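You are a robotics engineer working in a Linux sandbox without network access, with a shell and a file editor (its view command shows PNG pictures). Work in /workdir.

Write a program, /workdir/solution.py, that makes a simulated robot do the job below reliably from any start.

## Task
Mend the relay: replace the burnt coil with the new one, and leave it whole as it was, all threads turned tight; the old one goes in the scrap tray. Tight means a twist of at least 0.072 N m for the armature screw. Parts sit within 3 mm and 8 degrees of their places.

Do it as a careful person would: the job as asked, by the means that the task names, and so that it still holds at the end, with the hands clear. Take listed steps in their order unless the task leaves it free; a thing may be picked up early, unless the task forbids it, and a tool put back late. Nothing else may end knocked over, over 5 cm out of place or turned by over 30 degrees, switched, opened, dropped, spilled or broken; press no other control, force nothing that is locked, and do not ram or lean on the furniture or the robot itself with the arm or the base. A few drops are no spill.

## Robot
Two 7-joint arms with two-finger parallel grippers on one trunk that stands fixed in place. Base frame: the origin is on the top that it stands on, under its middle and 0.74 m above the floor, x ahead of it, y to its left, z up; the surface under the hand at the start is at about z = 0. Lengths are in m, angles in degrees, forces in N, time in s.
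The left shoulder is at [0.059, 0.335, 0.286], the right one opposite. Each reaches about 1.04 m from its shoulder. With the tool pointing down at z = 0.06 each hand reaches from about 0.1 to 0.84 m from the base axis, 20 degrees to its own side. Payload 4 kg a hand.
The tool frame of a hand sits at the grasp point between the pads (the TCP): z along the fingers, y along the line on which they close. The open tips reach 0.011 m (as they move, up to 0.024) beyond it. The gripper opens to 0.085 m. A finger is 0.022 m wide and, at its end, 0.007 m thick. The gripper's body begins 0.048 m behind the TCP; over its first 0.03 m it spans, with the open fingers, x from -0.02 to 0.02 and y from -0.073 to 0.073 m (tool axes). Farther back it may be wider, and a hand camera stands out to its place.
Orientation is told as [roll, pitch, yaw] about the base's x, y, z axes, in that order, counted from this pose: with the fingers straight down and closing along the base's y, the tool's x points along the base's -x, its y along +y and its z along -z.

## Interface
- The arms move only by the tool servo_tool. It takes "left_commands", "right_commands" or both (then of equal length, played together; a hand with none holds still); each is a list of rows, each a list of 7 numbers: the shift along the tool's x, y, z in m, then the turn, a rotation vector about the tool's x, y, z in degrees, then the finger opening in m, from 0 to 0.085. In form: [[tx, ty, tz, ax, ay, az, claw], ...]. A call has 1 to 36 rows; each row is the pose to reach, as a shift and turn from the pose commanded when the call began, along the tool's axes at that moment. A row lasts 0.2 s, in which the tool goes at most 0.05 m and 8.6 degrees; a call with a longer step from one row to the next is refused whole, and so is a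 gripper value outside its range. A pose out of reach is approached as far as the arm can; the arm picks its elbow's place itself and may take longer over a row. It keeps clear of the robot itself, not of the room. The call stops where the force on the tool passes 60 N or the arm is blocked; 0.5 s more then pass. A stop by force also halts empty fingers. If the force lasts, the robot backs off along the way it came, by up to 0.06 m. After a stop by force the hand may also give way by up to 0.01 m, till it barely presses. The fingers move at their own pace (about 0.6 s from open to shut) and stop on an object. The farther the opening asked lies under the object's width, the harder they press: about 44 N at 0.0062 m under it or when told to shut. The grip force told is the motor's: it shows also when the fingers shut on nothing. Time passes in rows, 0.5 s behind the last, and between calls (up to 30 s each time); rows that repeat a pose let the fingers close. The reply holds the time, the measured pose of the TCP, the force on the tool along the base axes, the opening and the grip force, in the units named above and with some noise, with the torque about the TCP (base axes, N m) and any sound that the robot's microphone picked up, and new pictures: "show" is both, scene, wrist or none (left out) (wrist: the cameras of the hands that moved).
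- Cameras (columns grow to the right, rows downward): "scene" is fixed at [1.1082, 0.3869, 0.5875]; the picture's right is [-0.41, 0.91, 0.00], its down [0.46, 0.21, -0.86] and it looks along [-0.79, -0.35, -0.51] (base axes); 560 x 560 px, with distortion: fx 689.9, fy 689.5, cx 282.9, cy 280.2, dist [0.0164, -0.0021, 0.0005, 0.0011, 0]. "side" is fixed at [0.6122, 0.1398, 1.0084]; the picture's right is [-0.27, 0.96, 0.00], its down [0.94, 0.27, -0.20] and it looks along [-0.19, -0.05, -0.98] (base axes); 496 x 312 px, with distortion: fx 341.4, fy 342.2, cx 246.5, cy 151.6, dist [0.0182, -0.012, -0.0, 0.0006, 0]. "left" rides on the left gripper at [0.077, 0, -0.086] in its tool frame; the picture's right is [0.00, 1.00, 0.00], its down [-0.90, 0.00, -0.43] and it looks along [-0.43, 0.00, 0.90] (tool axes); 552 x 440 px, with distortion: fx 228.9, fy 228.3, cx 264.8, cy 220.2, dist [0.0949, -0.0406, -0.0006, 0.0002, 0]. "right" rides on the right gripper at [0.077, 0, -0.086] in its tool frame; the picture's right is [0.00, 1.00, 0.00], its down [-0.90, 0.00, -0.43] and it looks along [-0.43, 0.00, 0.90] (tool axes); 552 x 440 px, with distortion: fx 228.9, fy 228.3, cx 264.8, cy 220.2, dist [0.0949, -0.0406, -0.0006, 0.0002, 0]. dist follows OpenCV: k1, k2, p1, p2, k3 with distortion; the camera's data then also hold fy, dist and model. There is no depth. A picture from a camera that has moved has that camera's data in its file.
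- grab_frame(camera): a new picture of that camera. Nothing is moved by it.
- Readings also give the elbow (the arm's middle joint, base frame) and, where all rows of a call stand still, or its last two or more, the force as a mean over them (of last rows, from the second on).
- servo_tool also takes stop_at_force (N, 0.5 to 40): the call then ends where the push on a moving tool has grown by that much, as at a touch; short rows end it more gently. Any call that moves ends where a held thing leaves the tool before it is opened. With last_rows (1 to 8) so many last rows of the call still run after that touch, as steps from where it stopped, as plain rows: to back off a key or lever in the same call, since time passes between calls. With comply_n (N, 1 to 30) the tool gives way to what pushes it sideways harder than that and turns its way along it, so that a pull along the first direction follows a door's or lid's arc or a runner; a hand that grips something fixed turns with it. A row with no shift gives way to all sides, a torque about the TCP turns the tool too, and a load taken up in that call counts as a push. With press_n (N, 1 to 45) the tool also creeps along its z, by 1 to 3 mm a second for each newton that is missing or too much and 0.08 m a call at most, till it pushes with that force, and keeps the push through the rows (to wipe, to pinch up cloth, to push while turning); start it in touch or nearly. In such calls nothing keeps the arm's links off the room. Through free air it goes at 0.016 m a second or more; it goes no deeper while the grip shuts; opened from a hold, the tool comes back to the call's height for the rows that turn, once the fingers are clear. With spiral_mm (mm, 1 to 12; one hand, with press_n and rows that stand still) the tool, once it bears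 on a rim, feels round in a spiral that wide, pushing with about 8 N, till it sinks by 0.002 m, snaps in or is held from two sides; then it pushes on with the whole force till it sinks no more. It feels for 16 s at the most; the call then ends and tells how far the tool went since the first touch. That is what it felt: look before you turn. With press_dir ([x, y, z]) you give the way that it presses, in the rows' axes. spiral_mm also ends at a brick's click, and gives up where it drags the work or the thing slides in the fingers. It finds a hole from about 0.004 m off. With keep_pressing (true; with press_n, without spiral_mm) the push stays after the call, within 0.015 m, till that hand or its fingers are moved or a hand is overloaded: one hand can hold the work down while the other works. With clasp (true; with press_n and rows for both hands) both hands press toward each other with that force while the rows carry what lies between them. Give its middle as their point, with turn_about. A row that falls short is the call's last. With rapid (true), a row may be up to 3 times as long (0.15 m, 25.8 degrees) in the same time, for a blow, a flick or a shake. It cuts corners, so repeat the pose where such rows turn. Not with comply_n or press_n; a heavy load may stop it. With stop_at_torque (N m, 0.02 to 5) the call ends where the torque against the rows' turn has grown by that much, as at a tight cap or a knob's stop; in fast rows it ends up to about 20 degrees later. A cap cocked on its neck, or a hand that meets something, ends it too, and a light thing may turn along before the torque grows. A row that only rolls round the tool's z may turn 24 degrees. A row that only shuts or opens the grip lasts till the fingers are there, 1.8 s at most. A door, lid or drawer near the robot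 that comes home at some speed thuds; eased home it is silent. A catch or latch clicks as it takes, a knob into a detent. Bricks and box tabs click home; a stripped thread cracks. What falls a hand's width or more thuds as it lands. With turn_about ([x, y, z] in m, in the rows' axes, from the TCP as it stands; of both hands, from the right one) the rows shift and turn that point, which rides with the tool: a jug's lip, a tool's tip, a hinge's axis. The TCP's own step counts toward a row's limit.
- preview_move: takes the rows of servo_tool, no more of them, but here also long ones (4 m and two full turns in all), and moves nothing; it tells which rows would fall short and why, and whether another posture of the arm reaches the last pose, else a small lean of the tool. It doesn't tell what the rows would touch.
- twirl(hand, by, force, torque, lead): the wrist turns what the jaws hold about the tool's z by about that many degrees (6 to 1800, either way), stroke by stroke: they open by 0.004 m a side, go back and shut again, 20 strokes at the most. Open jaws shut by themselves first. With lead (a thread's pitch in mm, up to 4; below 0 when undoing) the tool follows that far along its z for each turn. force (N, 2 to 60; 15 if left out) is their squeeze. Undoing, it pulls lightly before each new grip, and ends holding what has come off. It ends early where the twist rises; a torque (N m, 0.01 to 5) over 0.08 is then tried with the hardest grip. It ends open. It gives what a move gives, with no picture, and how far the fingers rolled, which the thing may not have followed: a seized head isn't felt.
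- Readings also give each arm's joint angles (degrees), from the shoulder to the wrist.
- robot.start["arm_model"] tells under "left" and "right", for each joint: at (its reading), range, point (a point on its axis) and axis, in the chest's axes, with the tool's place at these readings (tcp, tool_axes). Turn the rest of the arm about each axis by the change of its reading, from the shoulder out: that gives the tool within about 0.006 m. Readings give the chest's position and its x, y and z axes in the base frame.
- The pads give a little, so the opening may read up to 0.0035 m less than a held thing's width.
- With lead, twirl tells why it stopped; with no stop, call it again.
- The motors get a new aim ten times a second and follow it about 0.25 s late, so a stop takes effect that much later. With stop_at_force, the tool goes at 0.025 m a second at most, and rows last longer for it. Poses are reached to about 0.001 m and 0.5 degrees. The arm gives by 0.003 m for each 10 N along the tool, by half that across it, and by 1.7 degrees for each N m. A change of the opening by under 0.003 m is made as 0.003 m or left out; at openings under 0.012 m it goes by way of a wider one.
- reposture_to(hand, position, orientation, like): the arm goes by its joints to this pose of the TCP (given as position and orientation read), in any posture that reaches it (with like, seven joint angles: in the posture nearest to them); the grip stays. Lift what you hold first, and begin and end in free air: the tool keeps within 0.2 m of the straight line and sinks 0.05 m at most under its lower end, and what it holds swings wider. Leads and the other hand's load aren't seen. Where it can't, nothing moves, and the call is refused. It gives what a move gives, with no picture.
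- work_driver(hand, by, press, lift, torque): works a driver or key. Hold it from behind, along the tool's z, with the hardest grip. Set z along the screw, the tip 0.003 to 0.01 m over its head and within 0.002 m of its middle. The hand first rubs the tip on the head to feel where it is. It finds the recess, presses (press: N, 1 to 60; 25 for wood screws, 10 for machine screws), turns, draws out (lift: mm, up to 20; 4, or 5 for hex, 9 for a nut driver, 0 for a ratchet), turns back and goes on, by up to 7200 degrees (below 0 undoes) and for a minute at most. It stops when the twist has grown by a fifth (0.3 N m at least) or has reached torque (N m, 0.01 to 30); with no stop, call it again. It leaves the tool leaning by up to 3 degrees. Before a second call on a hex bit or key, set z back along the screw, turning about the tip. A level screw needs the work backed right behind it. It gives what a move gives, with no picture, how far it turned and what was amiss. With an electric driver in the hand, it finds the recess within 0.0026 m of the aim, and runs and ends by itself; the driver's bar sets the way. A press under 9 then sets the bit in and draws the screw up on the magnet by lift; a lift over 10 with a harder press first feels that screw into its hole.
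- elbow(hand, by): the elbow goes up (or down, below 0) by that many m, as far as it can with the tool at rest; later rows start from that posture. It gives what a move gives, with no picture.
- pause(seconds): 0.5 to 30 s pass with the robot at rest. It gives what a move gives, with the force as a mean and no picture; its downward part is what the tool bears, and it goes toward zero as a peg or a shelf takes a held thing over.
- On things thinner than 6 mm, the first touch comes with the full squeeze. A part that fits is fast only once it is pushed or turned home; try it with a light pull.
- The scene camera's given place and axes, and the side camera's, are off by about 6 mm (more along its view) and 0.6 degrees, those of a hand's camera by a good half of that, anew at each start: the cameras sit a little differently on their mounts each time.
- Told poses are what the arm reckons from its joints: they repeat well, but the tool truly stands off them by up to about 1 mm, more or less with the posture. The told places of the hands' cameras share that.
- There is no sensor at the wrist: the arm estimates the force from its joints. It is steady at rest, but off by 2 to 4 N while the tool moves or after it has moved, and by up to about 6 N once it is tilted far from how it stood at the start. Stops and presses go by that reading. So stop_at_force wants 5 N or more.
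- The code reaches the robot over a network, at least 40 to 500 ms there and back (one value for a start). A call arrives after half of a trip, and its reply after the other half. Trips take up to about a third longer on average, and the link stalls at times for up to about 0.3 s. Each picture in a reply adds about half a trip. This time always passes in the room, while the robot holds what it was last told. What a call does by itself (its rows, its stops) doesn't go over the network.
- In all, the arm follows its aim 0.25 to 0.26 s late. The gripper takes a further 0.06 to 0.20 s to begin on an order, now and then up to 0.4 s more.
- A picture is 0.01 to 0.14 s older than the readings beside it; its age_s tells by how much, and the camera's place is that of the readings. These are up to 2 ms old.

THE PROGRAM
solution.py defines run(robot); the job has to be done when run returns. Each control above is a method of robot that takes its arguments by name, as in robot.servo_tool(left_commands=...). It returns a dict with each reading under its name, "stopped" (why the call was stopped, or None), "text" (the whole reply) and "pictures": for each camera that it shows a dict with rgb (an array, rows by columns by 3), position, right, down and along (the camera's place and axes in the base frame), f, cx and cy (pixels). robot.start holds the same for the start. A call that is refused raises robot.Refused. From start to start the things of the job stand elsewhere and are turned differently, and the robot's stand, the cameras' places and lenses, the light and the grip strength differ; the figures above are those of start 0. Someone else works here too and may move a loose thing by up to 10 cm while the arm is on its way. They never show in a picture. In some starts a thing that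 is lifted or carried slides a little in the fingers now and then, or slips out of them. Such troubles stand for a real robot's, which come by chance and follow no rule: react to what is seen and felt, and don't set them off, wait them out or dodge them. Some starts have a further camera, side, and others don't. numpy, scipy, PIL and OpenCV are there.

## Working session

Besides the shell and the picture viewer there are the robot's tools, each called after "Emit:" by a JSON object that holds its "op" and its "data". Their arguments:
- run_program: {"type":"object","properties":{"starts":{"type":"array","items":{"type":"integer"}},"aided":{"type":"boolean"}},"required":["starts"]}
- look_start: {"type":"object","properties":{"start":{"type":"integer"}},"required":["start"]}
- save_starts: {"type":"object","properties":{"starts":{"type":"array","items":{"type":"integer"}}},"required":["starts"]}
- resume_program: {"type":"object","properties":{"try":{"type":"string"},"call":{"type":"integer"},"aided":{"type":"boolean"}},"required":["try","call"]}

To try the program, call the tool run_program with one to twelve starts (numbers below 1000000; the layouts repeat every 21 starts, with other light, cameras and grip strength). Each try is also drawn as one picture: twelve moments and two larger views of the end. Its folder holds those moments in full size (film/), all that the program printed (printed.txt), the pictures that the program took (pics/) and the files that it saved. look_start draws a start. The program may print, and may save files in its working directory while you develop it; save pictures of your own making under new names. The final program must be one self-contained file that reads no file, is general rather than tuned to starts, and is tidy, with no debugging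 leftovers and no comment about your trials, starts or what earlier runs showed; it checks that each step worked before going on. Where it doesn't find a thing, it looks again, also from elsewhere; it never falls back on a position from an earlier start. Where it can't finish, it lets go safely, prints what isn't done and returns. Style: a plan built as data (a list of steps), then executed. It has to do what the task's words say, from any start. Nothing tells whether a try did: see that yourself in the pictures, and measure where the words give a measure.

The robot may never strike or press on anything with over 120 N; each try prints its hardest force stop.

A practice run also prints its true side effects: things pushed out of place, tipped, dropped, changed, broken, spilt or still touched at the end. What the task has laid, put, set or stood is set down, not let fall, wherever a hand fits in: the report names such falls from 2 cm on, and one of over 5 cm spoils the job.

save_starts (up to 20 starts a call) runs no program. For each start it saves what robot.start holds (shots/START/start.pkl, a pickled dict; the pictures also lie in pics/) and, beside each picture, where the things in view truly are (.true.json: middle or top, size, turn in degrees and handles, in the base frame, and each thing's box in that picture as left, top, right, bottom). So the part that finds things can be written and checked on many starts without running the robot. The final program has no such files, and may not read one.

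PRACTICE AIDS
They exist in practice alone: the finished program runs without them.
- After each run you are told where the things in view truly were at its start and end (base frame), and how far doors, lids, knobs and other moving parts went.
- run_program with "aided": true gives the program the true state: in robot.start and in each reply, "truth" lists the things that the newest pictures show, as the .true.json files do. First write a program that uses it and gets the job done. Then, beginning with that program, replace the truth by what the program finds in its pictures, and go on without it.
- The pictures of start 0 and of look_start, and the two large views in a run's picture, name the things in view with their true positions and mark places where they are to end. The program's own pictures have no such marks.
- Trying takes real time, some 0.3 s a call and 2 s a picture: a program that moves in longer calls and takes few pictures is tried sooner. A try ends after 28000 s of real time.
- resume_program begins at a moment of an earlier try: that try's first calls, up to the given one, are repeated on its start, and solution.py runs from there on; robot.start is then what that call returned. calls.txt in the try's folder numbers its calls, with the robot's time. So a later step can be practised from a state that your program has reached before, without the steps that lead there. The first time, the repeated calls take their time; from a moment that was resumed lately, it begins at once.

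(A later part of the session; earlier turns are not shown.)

View /workdir/m.png

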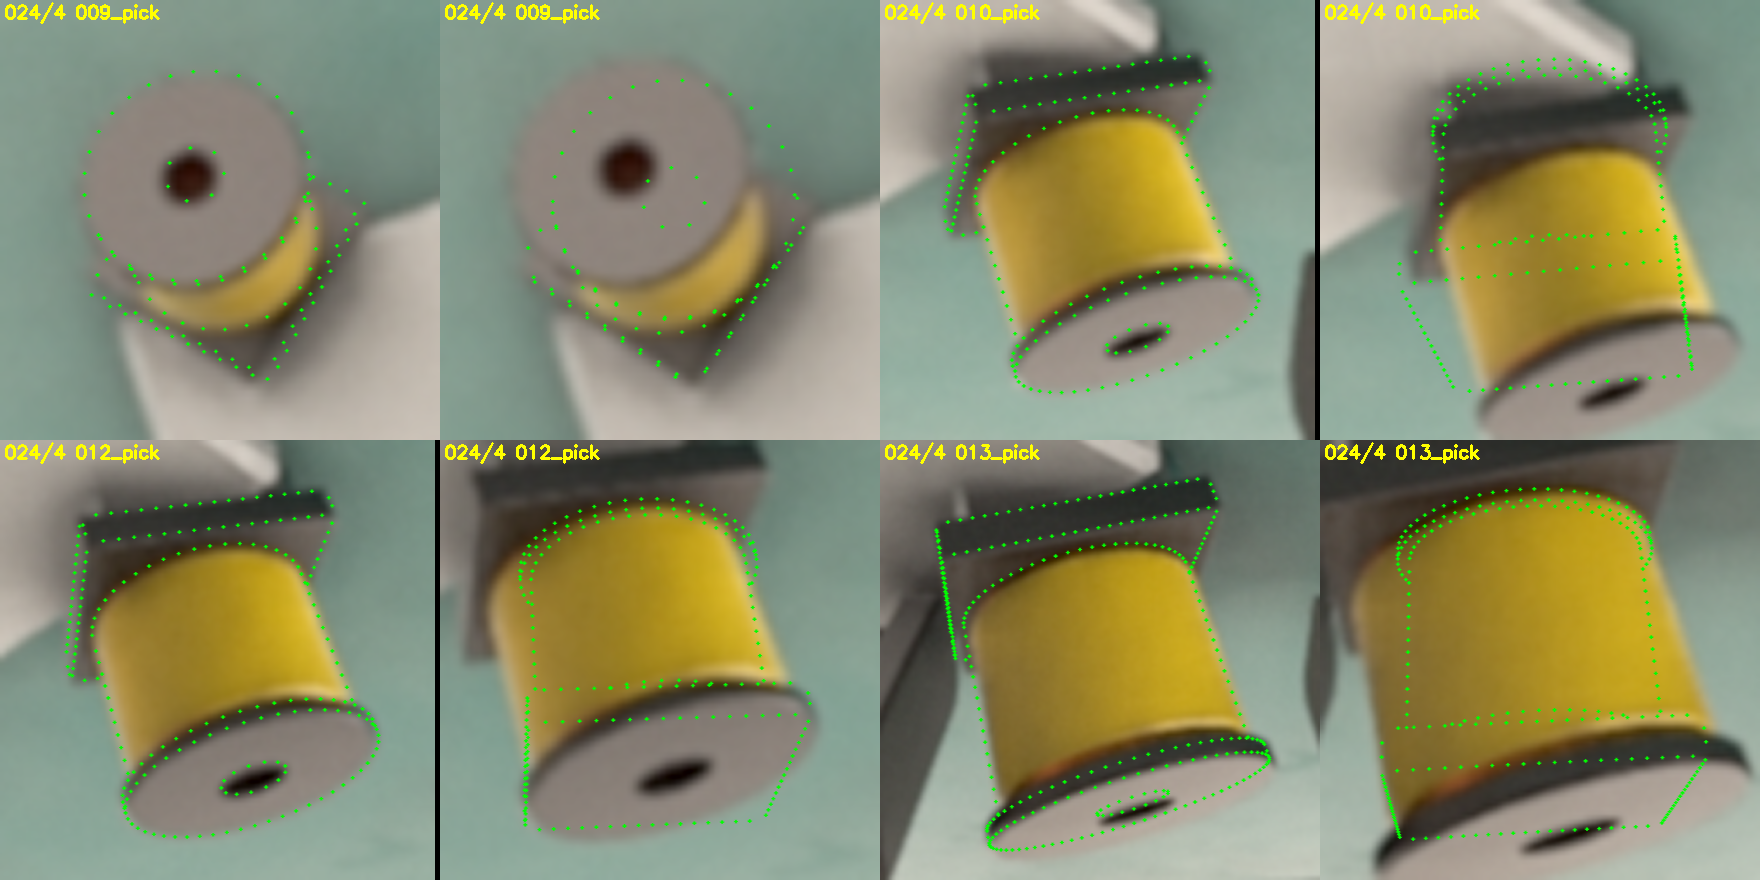

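```bash
cd /workdir && wc -l dev/m_*.py dev/d_log.py dev/lab2.py && cat dev/m_geom.py dev/m_hand.py
```

```text
  324 dev/m_bench.py
  120 dev/m_find.py
  142 dev/m_geom.py
  195 dev/m_hand.py
  448 dev/m_job.py
   50 dev/m_parts.py
  160 dev/m_shape.py
  182 dev/m_view.py
  104 dev/d_log.py
   18 dev/lab2.py
 1743 total
import functools
import itertools
import math

import cv2
import numpy as np
from scipy.spatial.transform import Rotation

DOWN = np.diag([-1.0, 1.0, -1.0])
STILL = np.eye(4)


class Retry(Exception):
    """A step went wrong in a way that another attempt can mend."""


class Slipped(Retry):
    """The held thing is no longer between the fingers."""


class Unscrew(Retry):
    """The work has to be taken up again from undoing the screw."""


class Stuck(Exception):
    """The job cannot go on."""


# ---------------------------------------------------------------- geometry

def vec(*v):
    return np.array(v, float)


def norm(v):
    return float(np.linalg.norm(v))


def rot(*degrees):
    return cv2.Rodrigues(np.radians(vec(*degrees)))[0]


def rotvec(R):
    return np.degrees(Rotation.from_matrix(R[:3, :3]).as_rotvec())


def frame(p=(0, 0, 0), R=np.eye(3)):
    T = np.eye(4)
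    T[:3, :3], T[:3, 3] = R, p
    return T


def shift(x=0, y=0, z=0):
    return frame((x, y, z))


def turn(x=0, y=0, z=0):
    return frame(R=rot(x, y, z))


def inv(T):
    return frame(-T[:3, :3].T @ T[:3, 3], T[:3, :3].T)


def apply(T, points):
    return np.asarray(points, float) @ T[:3, :3].T + T[:3, 3]


def facing(roll=0, pitch=0, yaw=0):
    """Tool axes for an orientation as the robot tells it."""
    return Rotation.from_euler('xyz', [roll, pitch, yaw], degrees=True).as_matrix() @ DOWN


def down(p, yaw=0, pitch=0):
    return frame(p, facing(0, pitch, yaw))


def flat(x, y, z=0, yaw=0):
    return frame((x, y, z), rot(0, 0, yaw))


def at_height(T, z):
    return frame((T[0, 3], T[1, 3], z), T[:3, :3])


def heading(T):
    return math.degrees(math.atan2(T[1, 0], T[0, 0]))


def twist_about_z(R):
    return math.degrees(math.atan2(R[1, 0] - R[0, 1], R[0, 0] + R[1, 1]))


def wrap(angle, period=360):
    return (angle + period / 2) % period - period / 2


class Arm:
    """Kinematics of one arm, to choose elbow-up postures."""

    def __init__(self, start, side):
        model, chest = start['arm_model'][side], vec(*start['chest position'])
        self.sense = 1 if side == 'left' else -1
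        self.rest = vec(*model['at'])
        self.limit = np.array(model['range'], float)
        self.points = np.array(model['point']) + chest
        self.axes = np.array([vec(*a) / norm(a) for a in model['axis']])
        axes = Rotation.from_matrix(np.array(model['tool_axes']).T).as_matrix()
        self.tool = frame(vec(*model['tcp']) + chest, axes)
        self.shoulder = self.points[1]

    def forward(self, joints):
        T, points, axes = np.eye(4), [], []
        for p, a, change in zip(self.points, self.axes, joints - self.rest):
            points.append(apply(T, p))
            axes.append(T[:3, :3] @ a)
            R = rot(*(a * change))
            T = T @ frame(p - R @ p, R)
        return T @ self.tool, np.array(points), np.array(axes)

    def posture(self, goal):
        """Joint angles for a tool pose, the elbow as high as the limits allow, or None."""
        wrist = goal[:3, 3] - 0.31 * goal[:3, 2] - self.shoulder
        q = vec(-self.sense * math.degrees(math.atan2(wrist[1], wrist[0])), 30, 0, 90, 0, 60, 0)
        q[6] = self.sense * twist_about_z(self.forward(q)[0][:3, :3].T @ goal[:3, :3])
        free = [0, 1, 3, 4, 5, 6]
        for swivel in (0, 15, -15, 30, -30):
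            q[2] = swivel
            for _ in range(40):
                T, points, axes = self.forward(q)
                error = np.r_[goal[:3, 3] - T[:3, 3], 0.3 * np.radians(rotvec(goal[:3, :3] @ T[:3, :3].T))]
                if norm(error) < 1e-4:
                    break
                J = np.vstack([np.cross(axes, T[:3, 3] - points).T, 0.3 * axes.T])[:, free]
                step = np.degrees(J.T @ np.linalg.solve(J @ J.T + 1e-4 * np.eye(6), error))
                q[free] += step * min(1, 17 / np.abs(step).max())
            else:
                return None
            q = wrap(q)
            if (q > self.limit[:, 0] + 4).all() and (q < self.limit[:, 1] - 4).all():
                return q
        return None


# ---------------------------------------------------------------- motion

WIDE = 0.085
SAFE_HEIGHT = 0.18


class Link:
    """The robot's controls and its newest readings."""

    def __init__(self, robot):
        self.robot, self.readings = robot, robot.start

    def call(self, control, **arguments):
        reply = getattr(self.robot, control)(**arguments)
        self.readings = reply
        return reply


class Hand:
    """One arm with its gripper and camera. Poses are given as the left arm reckons them."""

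    def __init__(self, link, side):
        self.link, self.side = link, side
        self.arm = Arm(link.robot.start, side)
        self.offset = np.zeros(3)
        picture = link.robot.start['pictures'][side]
        axes = Rotation.from_matrix(np.array([picture[k] for k in ('right', 'down', 'along')]).T).as_matrix()
        self.mount = inv(self.pose) @ frame(picture['position'], axes)
        self.opening = self.room = WIDE
        self.part = self.held = self.held_width = None

    def read(self, name):
        return self.link.readings[f'{self.side}_{name}']

    @property
    def pose(self):
        return frame(self.read('position') - self.offset, facing(*self.read('orientation')))

    @property
    def width(self):
        return self.read('gripper_width')

    def reaches(self, goal):
        return self.arm.posture(goal) is not None

    def cramped(self, goal):
        return norm(apply(goal, (0, 0, -0.31)) - self.arm.shoulder) < 0.31

    def check_hold(self):
        if self.part:
            self.part.pose = self.pose @ self.held
            if self.width < self.held_width - 0.006 or 'left the tool' in (self.link.readings['stopped'] or ''):
                part, self.part = self.part, None
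                part.lose()
                raise Slipped(f'the {part.name} slipped from the {self.side} hand')

    def send(self, steps, **options):
        rows = [[float(v) for v in (*D[:3, 3], *rotvec(D), self.opening)] for D in steps]
        reply = self.link.call('servo_tool', **{f'{self.side}_commands': rows}, **options)
        self.check_hold()
        return reply

    def path(self, goals, step, degrees):
        """Eased straight legs through the goals, rolling the way that the wrist has room for."""
        at, wrist, poses = self.pose, self.read('joint angles')[6], []
        for goal in goals:
            R = at[:3, :3].T @ goal[:3, :3]
            roll = twist_about_z(R)
            swing = rotvec(R @ rot(0, 0, -roll))
            if abs(wrist + self.arm.sense * roll) > 200:
                roll -= math.copysign(360, roll)
            wrist += self.arm.sense * roll
            way = goal[:3, 3] - at[:3, 3]
            count = math.ceil(1.3 * max(norm(way) / step, math.hypot(norm(swing), roll) / degrees, 0.5))
            for u in np.linspace(0, 1, count + 1)[1:]:
                u -= 0.3 * math.sin(2 * math.pi * u) / (2 * math.pi)
                poses.append(frame(at[:3, 3] + u * way, at[:3, :3] @ rot(*(u * swing)) @ rot(0, 0, u * roll)))
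            at = goal
        return poses

    def move(self, *goals, step=None, rest=0, show=None):
        poses = self.path(goals, step or (0.025 if self.part else 0.045), 8) + [goals[-1]] * rest
        base = self.pose
        while poses:
            n = 1
            while n < min(36, len(poses)) and norm(rotvec(inv(base) @ poses[n])) < 170:
                n += 1
            part, poses = poses[:n], poses[n:]
            reply = self.send([inv(base) @ T for T in part], **({'show': show} if show and not poses else {}))
            base = part[-1]
            if reply['stopped']:
                raise Retry(f'the {self.side} hand was stopped: {reply["stopped"]}')
        miss = inv(goals[-1]) @ self.pose
        if norm(miss[:3, 3]) > 0.006 or norm(rotvec(miss)) > 3:
            raise Retry(f'the {self.side} hand fell short of its goal')
        return reply

    def travel(self, goal):
        """Through free air to a pose, ending with the elbow up."""
        joints = self.arm.posture(goal)
        if joints is None:
            raise Retry(f'a pose is out of the {self.side} hand\'s reach')
        angles = Rotation.from_matrix(goal[:3, :3] @ DOWN).as_euler('xyz', degrees=True)
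        try:
            reply = self.link.call('reposture_to', hand=self.side, position=(goal[:3, 3] + self.offset).tolist(),
                                   orientation=angles.tolist(), like=joints.tolist())
        except self.link.robot.Refused:
            self.move(goal)
            return
        self.check_hold()
        if reply['stopped']:
            raise Retry(f'the {self.side} arm was stopped: {reply["stopped"]}')

    def rise(self, height):
        if self.pose[2, 3] < height - 0.002:
            self.move(at_height(self.pose, height))

    def go(self, goal):
        """Up, across above everything, and down to a pose."""
        self.rise(SAFE_HEIGHT)
        self.travel(at_height(goal, max(goal[2, 3], SAFE_HEIGHT)))
        if goal[2, 3] < SAFE_HEIGHT:
            self.move(goal)

    def settle(self, goal, point=(0, 0, 0), tolerance=0.0004):
        """Bring a point that rides with the tool to where it is at the goal."""
        for _ in range(3):
            error = apply(goal, point) - apply(self.pose, point)
            if not tolerance < norm(error) < 0.01:
                break
            self.send([frame(self.pose[:3, :3].T @ error * 0.8)] * 3)

    def slide(self, rise, step, **options):
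        """Straight up or down."""
        way = self.pose[2, :3] * rise
        count = min(36, math.ceil(abs(rise) / step))
        return self.send([frame(way * (i + 1) / count) for i in range(count)], **options)

    def advance(self, goal):
        """Straight to a pose that is turned as the tool is, unless something is in the way."""
        way = (inv(self.pose) @ goal)[:3, 3]
        count = min(36, math.ceil(norm(way) / 0.004))
        return not self.send([frame(way * (i + 1) / count) for i in range(count)], stop_at_force=8)['stopped']

    def lower(self, goal):
        """Set the held part down where it should touch at the goal; gives how far above that the hand ends."""
        height, over = goal[2, 3], shift(z=0.013) @ goal
        if self.pose[2, 3] < height + 0.02 or self.advance(over):
            self.settle(over, apply(self.held, self.part.middle))
        for _ in range(4):
            before = self.pose[2, 3]
            stopped = self.slide(max(height - 0.012 - before, -0.03), 0.001, stop_at_force=5)['stopped']
            if self.pose[2, 3] < height + 0.002 or stopped and self.pose[2, 3] > before - 0.001:
                break
        return self.pose[2, 3] - height

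    def press(self, force, **options):
        return self.send([STILL] * 5, press_n=force, **options)

    def close(self, width):
        """Shut the fingers on something of this width, or open them again; tells whether it was there."""
        self.room, self.opening = self.opening, 0
        self.send([STILL] * 2)
        gripped = abs(self.width - width) < 0.0045
        if not gripped:
            self.let_go()
        return gripped

    def take(self, part, held):
        self.part, self.held, self.held_width = part, held, self.width
        part.state = 'held'

    def let_go(self):
        self.opening, self.part = self.room, None
        self.send([STILL] * 2)

    def look(self, *goals):
        if goals:
            reply = self.move(*goals, rest=2, show='wrist')
        else:
            reply = self.send([STILL] * 2, show='wrist')
        return View(reply['pictures'][self.side], self)

    def aimed(self, target, distance, axes):
        """The tool pose with these axes whose camera has the target in the middle of its picture."""
        return frame(target - axes @ apply(self.mount, (0, 0, distance)), axes)

    def leaning(self, target, lean=None, roll=0):
        """Tool axes that point down and away from the shoulder; with no roll the camera is on the far side."""
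        away = target[:2] - self.arm.shoulder[:2]
        if lean is None:
            lean = np.clip((norm(away) - 0.64) * 190, 0, 45)
        return facing(0, -lean, math.degrees(math.atan2(away[1], away[0]))) @ rot(0, 0, 180 + roll)
```

```bash
cd /workdir && cat dev/m_shape.py dev/m_view.py dev/m_parts.py
```

```text
# ---------------------------------------------------------------- shapes (given in mm, kept in m)

class Box:
    def __init__(self, x, y, z, colour=None):
        self.low, self.high = np.array([x, y, z], float).T / 1000
        self.colour = colour

    def edges(self, eye, gap):
        """Points on the edges that face the eye, and the edges' directions."""
        points, ways = [], []
        for a, b, c in ((0, 1, 2), (1, 2, 0), (2, 0, 1)):
            count = int((self.high[a] - self.low[a]) / gap + 0.3)
            for i, u in ((-1, self.low[b]), (1, self.high[b])):
                for j, w in ((-1, self.low[c]), (1, self.high[c])):
                    if i * (eye[b] - u) > 0 or j * (eye[c] - w) > 0:
                        p = np.zeros((count, 3))
                        p[:, a], p[:, b], p[:, c] = spread(self.low[a], self.high[a], count), u, w
                        points.append(p)
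                        ways.append(np.tile(np.eye(3)[a], (count, 1)))
        return np.vstack(points or [np.zeros((0, 3))]), np.vstack(ways or [np.zeros((0, 3))])

    def skin(self, gap):
        ticks = [np.r_[a, spread(a, b, max(1, int((b - a) / gap))), b] for a, b in zip(self.low, self.high)]
        grid = np.stack(np.meshgrid(*ticks), -1).reshape(-1, 3)
        return grid[((grid == self.low) | (grid == self.high)).sum(1) == 1]

    def hides(self, points, eye):
        way = eye - points + 1e-12
        a, b = (self.low + 2e-5 - points) / way, (self.high - 2e-5 - points) / way
        return np.maximum(np.minimum(a, b).max(1), 0) < np.minimum(np.maximum(a, b).min(1), 1)


class Round:
    """A cylinder or cone along z; rims tells which of its two ends show as a line."""

    def __init__(self, radius, z, colour=None, at=(0, 0), rims=(True, True)):
        self.radius, self.z, self.at = np.ones(2) * radius / 1000, vec(*z) / 1000, vec(*at) / 1000
        self.colour, self.rims = colour, rims
        self.low = vec(*(self.at - self.radius.max()), self.z[0])
        self.high = vec(*(self.at + self.radius.max()), self.z[1])

    def ring(self, radius, z, gap):
        angle = np.linspace(0, 2 * np.pi, max(6, int(2 * np.pi * radius / gap)), endpoint=False)
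        out = np.c_[np.cos(angle), np.sin(angle), 0 * angle]
        return vec(*self.at, z) + radius * out, np.cross((0, 0, 1), out)

    def edges(self, eye, gap):
        parts = [self.ring(r, z, gap) for r, z, shown in zip(self.radius, self.z, self.rims) if shown]
        side = eye[:2] - self.at
        slope = (self.radius[1] - self.radius[0]) / (self.z[1] - self.z[0])
        graze = (self.radius[0] + slope * (eye[2] - self.z[0])) / max(norm(side), 1e-9)
        for sign in (-1, 1) if abs(graze) < 0.9 else ():
            angle = math.atan2(side[1], side[0]) + sign * math.acos(graze)
            a, b = np.c_[self.at + np.outer(self.radius, (math.cos(angle), math.sin(angle))), self.z]
            u = spread(0, 1, int(norm(b - a) / gap + 0.3))
            parts.append((a + np.outer(u, b - a), np.tile((b - a) / norm(b - a), (len(u), 1))))
        return tuple(np.vstack([np.zeros((0, 3))] + [part[i] for part in parts]) for i in (0, 1))

    def skin(self, gap):
        u = spread(0, 1, max(1, int((self.z[1] - self.z[0]) / gap)))
        rings = list(zip(np.interp(u, (0, 1), self.radius), np.interp(u, (0, 1), self.z)))
        rings += [(0.65 * r, z) for r, z in zip(self.radius, self.z)]
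        return np.vstack([self.ring(r, z, gap)[0] for r, z in rings])

    def hides(self, points, eye):
        way, q = eye - points + 1e-12, points[:, :2] - self.at
        slope = (self.radius[1] - self.radius[0]) / (self.z[1] - self.z[0])
        r, dr = self.radius[0] - 2e-5 + slope * (points[:, 2] - self.z[0]), slope * way[:, 2]
        u, v = ((z - points[:, 2]) / way[:, 2] for z in self.z + (2e-5, -2e-5))
        first, last = np.maximum(np.minimum(u, v), 0), np.minimum(np.maximum(u, v), 1)
        a = (way[:, :2] ** 2).sum(1) - dr * dr
        b = (q * way[:, :2]).sum(1) - r * dr
        c = (q * q).sum(1) - r * r
        nearest = np.clip(-b / np.where(abs(a) < 1e-12, 1e-12, a), first, last)
        return (first < last) & np.any([a * t * t + 2 * b * t + c < 0 for t in (first, nearest, last)], 0)


def spread(low, high, count):
    return low + (high - low) * (np.arange(count) + 1) / (count + 1)


def hidden(solids, points, eye):
    return np.any([np.zeros(len(points), bool)] + [s.hides(points, eye) for s in solids if s.colour != 'clear'], 0)


def fingers(width):
    """What of the gripper may be in its camera's way."""
    half, tip = 500 * width, 22 - 14 * (width / 0.085) ** 2
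    solids = [Box((-40, 30), (-45, 45), (-80, -50))]
    for s in (-1, 1):
        solids.append(Box((-12, 12), sorted((s * (half - 0.3), s * (half + 10))), (tip - 40, tip + 1)))
        solids.append(Box((-21, 21), sorted((s * (half + 1), s * 75)), (-70, tip - 33)))
    return solids


def hand_points(width):
    """Points all over the gripper, its camera and the wrist."""
    boxes = fingers(width)[1:] + [Box((-35, 35), (-42, 42), (-130, -75)), Box((58, 96), (-22, 22), (-108, -70))]
    corners = [corner for box in boxes for corner in itertools.product(*zip(box.low, box.high))]
    return np.vstack([corners, Round(48, (-300, -130)).skin(0.03), *(box.skin(0.015) for box in boxes)])


def grid(span, step, axes=np.eye(3)[:2]):
    ticks = np.arange(-round(span / step), round(span / step) + 1) * step
    return np.stack(np.meshgrid(*[ticks] * len(axes)), -1).reshape(-1, len(axes)) @ axes


class Part:
    """A thing's shape, and what is known of its pose in the base frame.

    solids show in pictures and unseen ones only take up room. mark is the colour, middle and size
    of the patch that gives it away, period the turn after which it looks the same, faint the
    strength of its edges, sure the likeness that counts as seeing it, and rests its poses on a
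    level top, the proper one first. Its state is lost, loose (found as it happens to lie), parked
    (upright on the bare table), held or fitted (in the relay).
    """

    def __init__(self, name, solids, unseen=(), mark=None, period=360, faint=1.0, sure=0.42, rests=(STILL,)):
        self.name, self.solids, self.unseen = name, solids, unseen
        self.period, self.faint, self.sure, self.rests = period, faint, sure, rests
        self.colour, self.mark, self.patch = (mark[0], vec(*mark[1]) / 1000, mark[2] / 1000) if mark else (None,) * 3
        bulk = [*solids, *unseen]
        self.low, self.high = np.min([s.low for s in bulk], 0), np.max([s.high for s in bulk], 0)
        self.middle = (self.low + self.high) / 2
        self.points = np.vstack([s.skin(0.009) for s in bulk])
        self.paint = {}
        for s in solids:
            if s.colour:
                skin = s.skin(0.12 * norm(s.high - s.low))
                self.paint[s.colour] = np.vstack([self.paint.get(s.colour, skin[:0]), skin])
        self.pose = None
        self.state = 'lost'

    @property
    def centre(self):
        return apply(self.pose, self.middle)

    def lose(self):
        self.state = 'lost'


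class Relief:
    """The heights of some parts on the table, grown sideways by a margin."""

    def __init__(self, parts, top, margin):
        heights = np.full((400, 400), top, np.float32)
        for part in parts:
            points = apply(part.pose, part.points)
            np.maximum.at(heights, self.cells(points), points[:, 2])
        self.heights = cv2.dilate(heights, cv2.getStructuringElement(cv2.MORPH_ELLIPSE, [2 * round(margin / 0.004) + 1] * 2))

    @staticmethod
    def cells(points):
        return tuple(np.clip((points[:, :2] + (0.3, 0.7)) / 0.004, 0, 399).astype(int).T)

    def sunk(self, points):
        """How deep the deepest of these points lies under the relief."""
        return (self.heights[self.cells(points)] - points[:, 2]).max()


# ---------------------------------------------------------------- pictures

class View:
    """A picture of a hand's camera."""

    def __init__(self, picture, hand):
        self.hand, self.tool, self.fingers = hand, hand.pose, fingers(hand.width)
        self.rgb = picture['rgb'].astype(np.float32)
        self.soft = np.sqrt(self.rgb + 4)
        self.size = vec(*self.rgb.shape[1::-1])
        self.focal = vec(picture['f'], picture.get('fy', picture['f']))
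        self.middle = vec(picture['cx'], picture['cy'])
        self.distortion = vec(*picture.get('dist', [0] * 5))

    @property
    def pose(self):
        return self.tool @ self.hand.mount

    def pixels(self, points):
        """Where points given in the camera's axes show."""
        depth = np.maximum(points[..., 2], 1e-3)
        x, y = points[..., 0] / depth, points[..., 1] / depth
        r = np.minimum(x * x + y * y, 2.5)
        k1, k2, p1, p2, k3 = self.distortion
        gain = 1 + r * (k1 + r * (k2 + r * k3))
        return np.stack([x * gain + 2 * p1 * x * y + p2 * (r + 2 * x * x),
                         y * gain + p1 * (r + 2 * y * y) + 2 * p2 * x * y], -1) * self.focal + self.middle

    def project(self, points):
        return self.pixels(apply(inv(self.pose), points))

    def rays(self, pixels):
        matrix = np.array([[self.focal[0], 0, self.middle[0]], [0, self.focal[1], self.middle[1]], [0, 0, 1]])
        q = cv2.undistortPoints(np.array(pixels, float).reshape(-1, 1, 2), matrix, self.distortion)[:, 0]
        return np.c_[q, np.ones(len(q))]

    def on_level(self, pixels, height):
        """Where the rays of these pixels meet a level plane."""
        rays = self.rays(pixels) @ self.pose[:3, :3].T
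        return self.pose[:3, 3] + rays * (height - self.pose[2, 3]) / np.minimum(rays[:, 2:], -1e-3)

    def sees(self, points):
        """Which of these points are in the picture and not behind the fingers."""
        uv = self.project(points)
        inside = ((uv > 5) & (uv < self.size - 5)).all(1)
        return inside & ~hidden(self.fingers, apply(inv(self.tool), points), self.hand.mount[:3, 3])

    def visible(self, solids, pose, points, others):
        shown = self.sees(apply(pose, points))
        for blockers, place in [(solids, pose), *others]:
            to_local = inv(place)
            shown &= ~hidden(blockers, apply(to_local @ pose, points), apply(to_local, self.pose[:3, 3]))
        return shown

    def outline(self, solids, pose, spacing, others=()):
        """Visible edge points of a shape, so many pixels apart, and the edges' normals in the picture."""
        eye = apply(inv(pose), self.pose[:3, 3])
        parts = [s.edges(eye, spacing * max(norm(eye), 0.1) / self.focal[0]) for s in solids]
        points, ways = (np.vstack([part[i] for part in parts]) for i in (0, 1))
        along = self.project(apply(pose, points + 1e-3 * ways)) - self.project(apply(pose, points))
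        length = np.linalg.norm(along, axis=1)
        keep = length > 0.3e-3 * self.focal[0] / max(norm(eye), 0.2)
        if others is not None:
            keep &= self.visible(solids, pose, points, others)
        return points[keep], along[keep, ::-1] * (1, -1) / length[keep, None]

    def nearest_edges(self, pixels, normals, reach):
        """Offset along each normal to the likeliest edge, and that edge's strength."""
        steps = np.arange(-reach - 1.5, reach + 1.51, 0.5)
        across = normals[:, None, None] * steps[:, None, None]
        along = (normals[:, ::-1] * (1, -1))[:, None, None] * vec(-1.5, 0, 1.5)[:, None]
        profile = sample(self.soft, pixels[:, None, None] + across + along, cv2.INTER_CUBIC).mean(2)
        slope = np.linalg.norm(profile[:, 3:] - profile[:, :-3], axis=2)
        steps = (steps[3:] + steps[:-3]) / 2
        peaks = slope[:, 1:-1] * ((slope[:, 1:-1] >= slope[:, :-2]) & (slope[:, 1:-1] > slope[:, 2:]))
        best = np.argmax(np.sqrt(peaks) * np.exp(-0.25 * (steps[1:-1] / (0.6 * reach)) ** 2), 1)
        rows = np.arange(len(best))
        a, b, c = (slope[rows, best + i] for i in range(3))
        return steps[best + 1] + np.clip(0.25 * (a - c) / np.minimum(a - 2 * b + c, -1e-6), -0.5, 0.5), peaks[rows, best]

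    def open(self):
        """1 where the picture shows the room, 0 on the fingers and along the border."""
        columns, rows = (np.arange(2, n, 4) for n in self.size)
        pixels = np.stack(np.meshgrid(columns, rows), -1).reshape(-1, 2)
        free = self.sees(apply(self.pose, self.rays(pixels))).reshape(len(rows), -1)
        return cv2.resize(free.astype(np.float32), self.rgb.shape[1::-1])

    def tints(self):
        """For each colour, how well each pixel has it, from 0 to 1."""
        r, g, b = cv2.split(cv2.GaussianBlur(self.rgb, None, 0.7) + 2)
        warm, golden, light = (r - g) / (r + g), (g - b) / (g + b), r + g + b
        light /= np.median(light[self.open > 0.5])
        grey = ramp(warm, -0.1, -0.05) * ramp(warm, 0.16, 0.1) * ramp(golden, 0.3, 0.2)
        maps = {'red': ramp(warm, 0.13, 0.21) * ramp(golden, 0.3, 0.2),
                'yellow': ramp(golden, 0.17, 0.3) * ramp(warm, -0.05, 0.02) * ramp(warm, 0.26, 0.19),
                'brown': ramp(warm, 0.06, 0.11) * ramp(warm, 0.32, 0.26) * ramp(light, 1.3, 0.9),
                'dark': np.maximum(grey * ramp(light, 1.3, 0.9), ramp(light, 0.5, 0.35)),
                'pale': grey * ramp(light, 1.0, 1.3)}
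        return {colour: tint * self.open for colour, tint in maps.items()}

    def slopes(self):
        """For each of eight directions, how strong an edge runs across it near each pixel."""
        soft = cv2.GaussianBlur(self.soft, None, 0.8)
        dx, dy = (cv2.Sobel(soft, -1, i, 1 - i, scale=0.2) for i in (1, 0))
        maps = [np.linalg.norm(dx * math.cos(a) + dy * math.sin(a), axis=2) for a in np.arange(8) * np.pi / 8]
        maps = [np.maximum(maps[i] - 1.5 * maps[i - 4], 0) * self.open for i in range(8)]
        return np.array([cv2.GaussianBlur(cv2.dilate(m, np.ones((3, 3))), None, 0.7) for m in maps])

    def clutter(self, points):
        """The share of these points that shows something other than bare table."""
        cells = self.cells(points, np.zeros((1, 3)))
        return np.maximum(ramp(self.slopes.max(0)[cells], 0.5, 1.0), self.tints['pale'][cells]).mean()

    def blobs(self, colour):
        """Middle and area of each patch of a colour."""
        _, _, stats, middles = cv2.connectedComponentsWithStats((self.tints[colour] > 0.5).astype(np.uint8))
        return [(m, area) for m, area in zip(middles[1:], stats[1:, cv2.CC_STAT_AREA]) if area > 12]

    def cells(self, points, shifts):
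        uv = np.clip(self.project(points + shifts[:, None]), 0, self.size - 1).round().astype(int)
        return uv[..., 1], uv[..., 0]

    def likeness(self, part, pose, shifts=np.zeros((1, 3)), others=()):
        """How much the picture looks like the part at this pose, from 0 to 1, for each of the shifts."""
        others = [(part.unseen, pose), *others]
        points, normals = self.outline(part.solids, pose, 5, others)
        direction = np.round(np.arctan2(normals[:, 1], normals[:, 0]) * 8 / np.pi).astype(int) % 8
        strength = self.slopes[(direction, *self.cells(apply(pose, points), shifts))]
        scores = [np.tanh(strength / part.faint).sum(1) / (len(points) + 8)]
        for colour, skin in part.paint.items():
            skin = skin[self.visible(part.solids, pose, skin, others)]
            if len(skin) > 3:
                scores.append(self.tints[colour][self.cells(apply(pose, skin), shifts)].mean(1))
        return scores[0] * (0.2 + 0.8 * np.mean(scores[1:], 0) if scores[1:] else 1)


def ramp(x, zero, one):
    return np.clip((x - zero) / (one - zero), 0, 1)


def sample(image, pixels, method=cv2.INTER_LINEAR):
    rows = pixels.astype(np.float32).reshape(len(pixels), -1, 2)
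    found = cv2.remap(image, rows, None, method, borderMode=cv2.BORDER_REPLICATE)
    return found.reshape(*pixels.shape[:-1], -1)


def nudge(x):
    return frame(x[:3], rot(*x[3:6]))


def fit_edges(sightings, freedom, reaches=(4, 3, 2, 1.5, 1.5), faint=1.0):
    """Parameters, a priori zero within freedom, that put shapes' edges on those in the pictures.

    A sighting is (view, solids, place, others): place(x) gives the shape's pose for the
    parameters x, and others are the (solids, pose) that may stand in front of it.
    """
    freedom = vec(*freedom)
    x, free = 0 * freedom, np.flatnonzero(freedom)
    for reach in reaches:
        rows = [np.zeros((0, len(free) + 2))]
        for view, solids, place, others in sightings:
            points, normals = view.outline(solids, place(x), 4, others)
            if len(points):
                pixels = view.project(apply(place(x), points))
                moved = [view.project(apply(place(x + 1e-3 * freedom * (np.arange(len(x)) == i)), points))
                         for i in free]
                slopes = ((np.array(moved) - pixels) * normals).sum(2) * 1e3
                rows.append(np.column_stack([*view.nearest_edges(pixels, normals, reach), *slopes]))
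        rows = np.vstack(rows)
        offset, strength, J = rows[:, 0], rows[:, 1], rows[:, 2:]
        step = np.zeros(len(free))
        for _ in range(6):
            weight = np.minimum(strength / faint, 1) / (1 + ((offset - J @ step) / (0.3 * reach)) ** 2) ** 2
            step = np.linalg.solve(J.T @ (weight[:, None] * J) + np.eye(len(free)),
                                   J.T @ (weight * offset) - x[free] / freedom[free])
        x[free] += step * freedom[free]
    return x


# ---------------------------------------------------------------- the parts (mm)

NO_RIMS = (False, False)
PADS = [box for s in (-1, 1) for box in (Box((9.8, 9.8), sorted((s * 44.65, s * 50)), (-28.4, 8.5)),
                                         Box((-9.6, -9.6), (s * 42, s * 42), (-28.4, 8.5)),
                                         Box((-9.6, 9.8), (s * 42, s * 42), (8.5, 8.5)))]
BASE = [Box((-80, 80), (-55.1, 55.1), (6.8, 6.8), 'pale'), Box((-47, 47), (-31.2, 31.2), (6.8, 25.7), 'dark'),
        Box((-40.3, 40.3), (-24.5, 24.5), (25.7, 30.7))]
TOP = [Box((-33.9, 37), (-11.1, 11.1), (80, 80)), Box((-4.6, 20.4), (-11, 11), (80, 90), 'red')]
INSIDE = [Round(17, (32, 74), at=(6, 0)), Box((-35, -15), (-13, 13), (30, 77)), Box((30, 37), (-10, 10), (30, 76))]
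BLADE = [Round((3, 1.2), (-6, 0), 'dark', rims=(False, True)), Round(3, (-15.4, -6), 'dark', rims=NO_RIMS),
         Round(2.8, (-101, -15.4), rims=(False, True))]
HANDLE = [Round((13.3, 11), (-106, -101.5), 'red', rims=(False, True)),
          Round((12.7, 13.3), (-127, -106), 'red', rims=(True, False)),
          Round((16.5, 12.7), (-160, -127), 'dark', rims=NO_RIMS),
          Round(16.5, (-187.7, -160), 'dark', rims=(True, False)),
          Round((13, 16.5), (-202, -187.7), 'red', rims=(True, False))]
ARMATURE = [Box((-41, 29), (-11.1, 11.1), (2.9, 2.9), 'pale'), Box((-12.6, 12), (-11.2, 11.2), (2.9, 12.6), 'red'),
            Box((12, 28.9), (4.75, 9.25), (3, 3)), Box((12, 28.9), (-9.25, -4.75), (3, 3))]
STRIP = [Box((-41, 29), (-11, 11), (0, 2))]
LID = [Box((-43.7, 43.7), (-27.5, 27.5), (70.5, 70.5))]
WALLS = [Box((-43.7, 43.7), (-27.5, 27.5), (0, 70.5), 'clear')]
TABS = [Box((-14, 14), (-14, 14), (0, 7))]
TRAY = [box for s in (-1, 1) for box in (Box((-65.5, 65.5), sorted((s * 46, s * 50.8)), (0, 29.2), 'red'),
                                         Box(sorted((s * 60.7, s * 65.5)), (-50.8, 50.8), (0, 29.2), 'red'))]


SEATS = {'cover': shift(z=0.025), 'armature': shift(0.008, 0, 0.077),
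         'burnt coil': shift(0.006, 0, 0.032), 'new coil': shift(0.006, 0, 0.032)}


def coil_shape(colour):
    return [Box((-17.8, 17.8), (-17.8, 17.8), (7.8, 12.3), 'dark'), Round(16.2, (14, 40.2), colour),
            Round(17.8, (40.2, 41.8), 'dark'), Round(4.6, (41.79, 41.81), rims=(False, True))]


def make_parts():
    driver_rests = (shift(z=0.0115) @ turn(y=93.3) @ shift(z=0.102),)
    coil_rests = (STILL, shift(z=0.0178) @ turn(y=90), shift(z=0.0418) @ turn(y=180))
    armature_rests = (STILL, shift(z=0.0112) @ turn(x=90), shift(z=0.0112) @ turn(x=-90))
    parts = [Part('relay', BASE + TOP, INSIDE, ('red', (8, 0, 88), 28)),
             Part('cover', LID, WALLS, period=180, faint=0.3, sure=0.62),
             Part('armature', ARMATURE, STRIP, ('red', (0, 0, 9), 24), sure=0.55, rests=armature_rests),
             Part('burnt coil', coil_shape('brown'), TABS, ('brown', (0, 0, 26), 26), 90, rests=coil_rests),
             Part('new coil', coil_shape('yellow'), TABS, ('yellow', (0, 0, 26), 26), 90, rests=coil_rests),
             Part('driver', BLADE + HANDLE, (), ('red', (0, 0, -114), 26), rests=driver_rests),
             Part('tray', TRAY, (), ('red', (0, 0, 15), 115), 180)]
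    return {part.name: part for part in parts}
```

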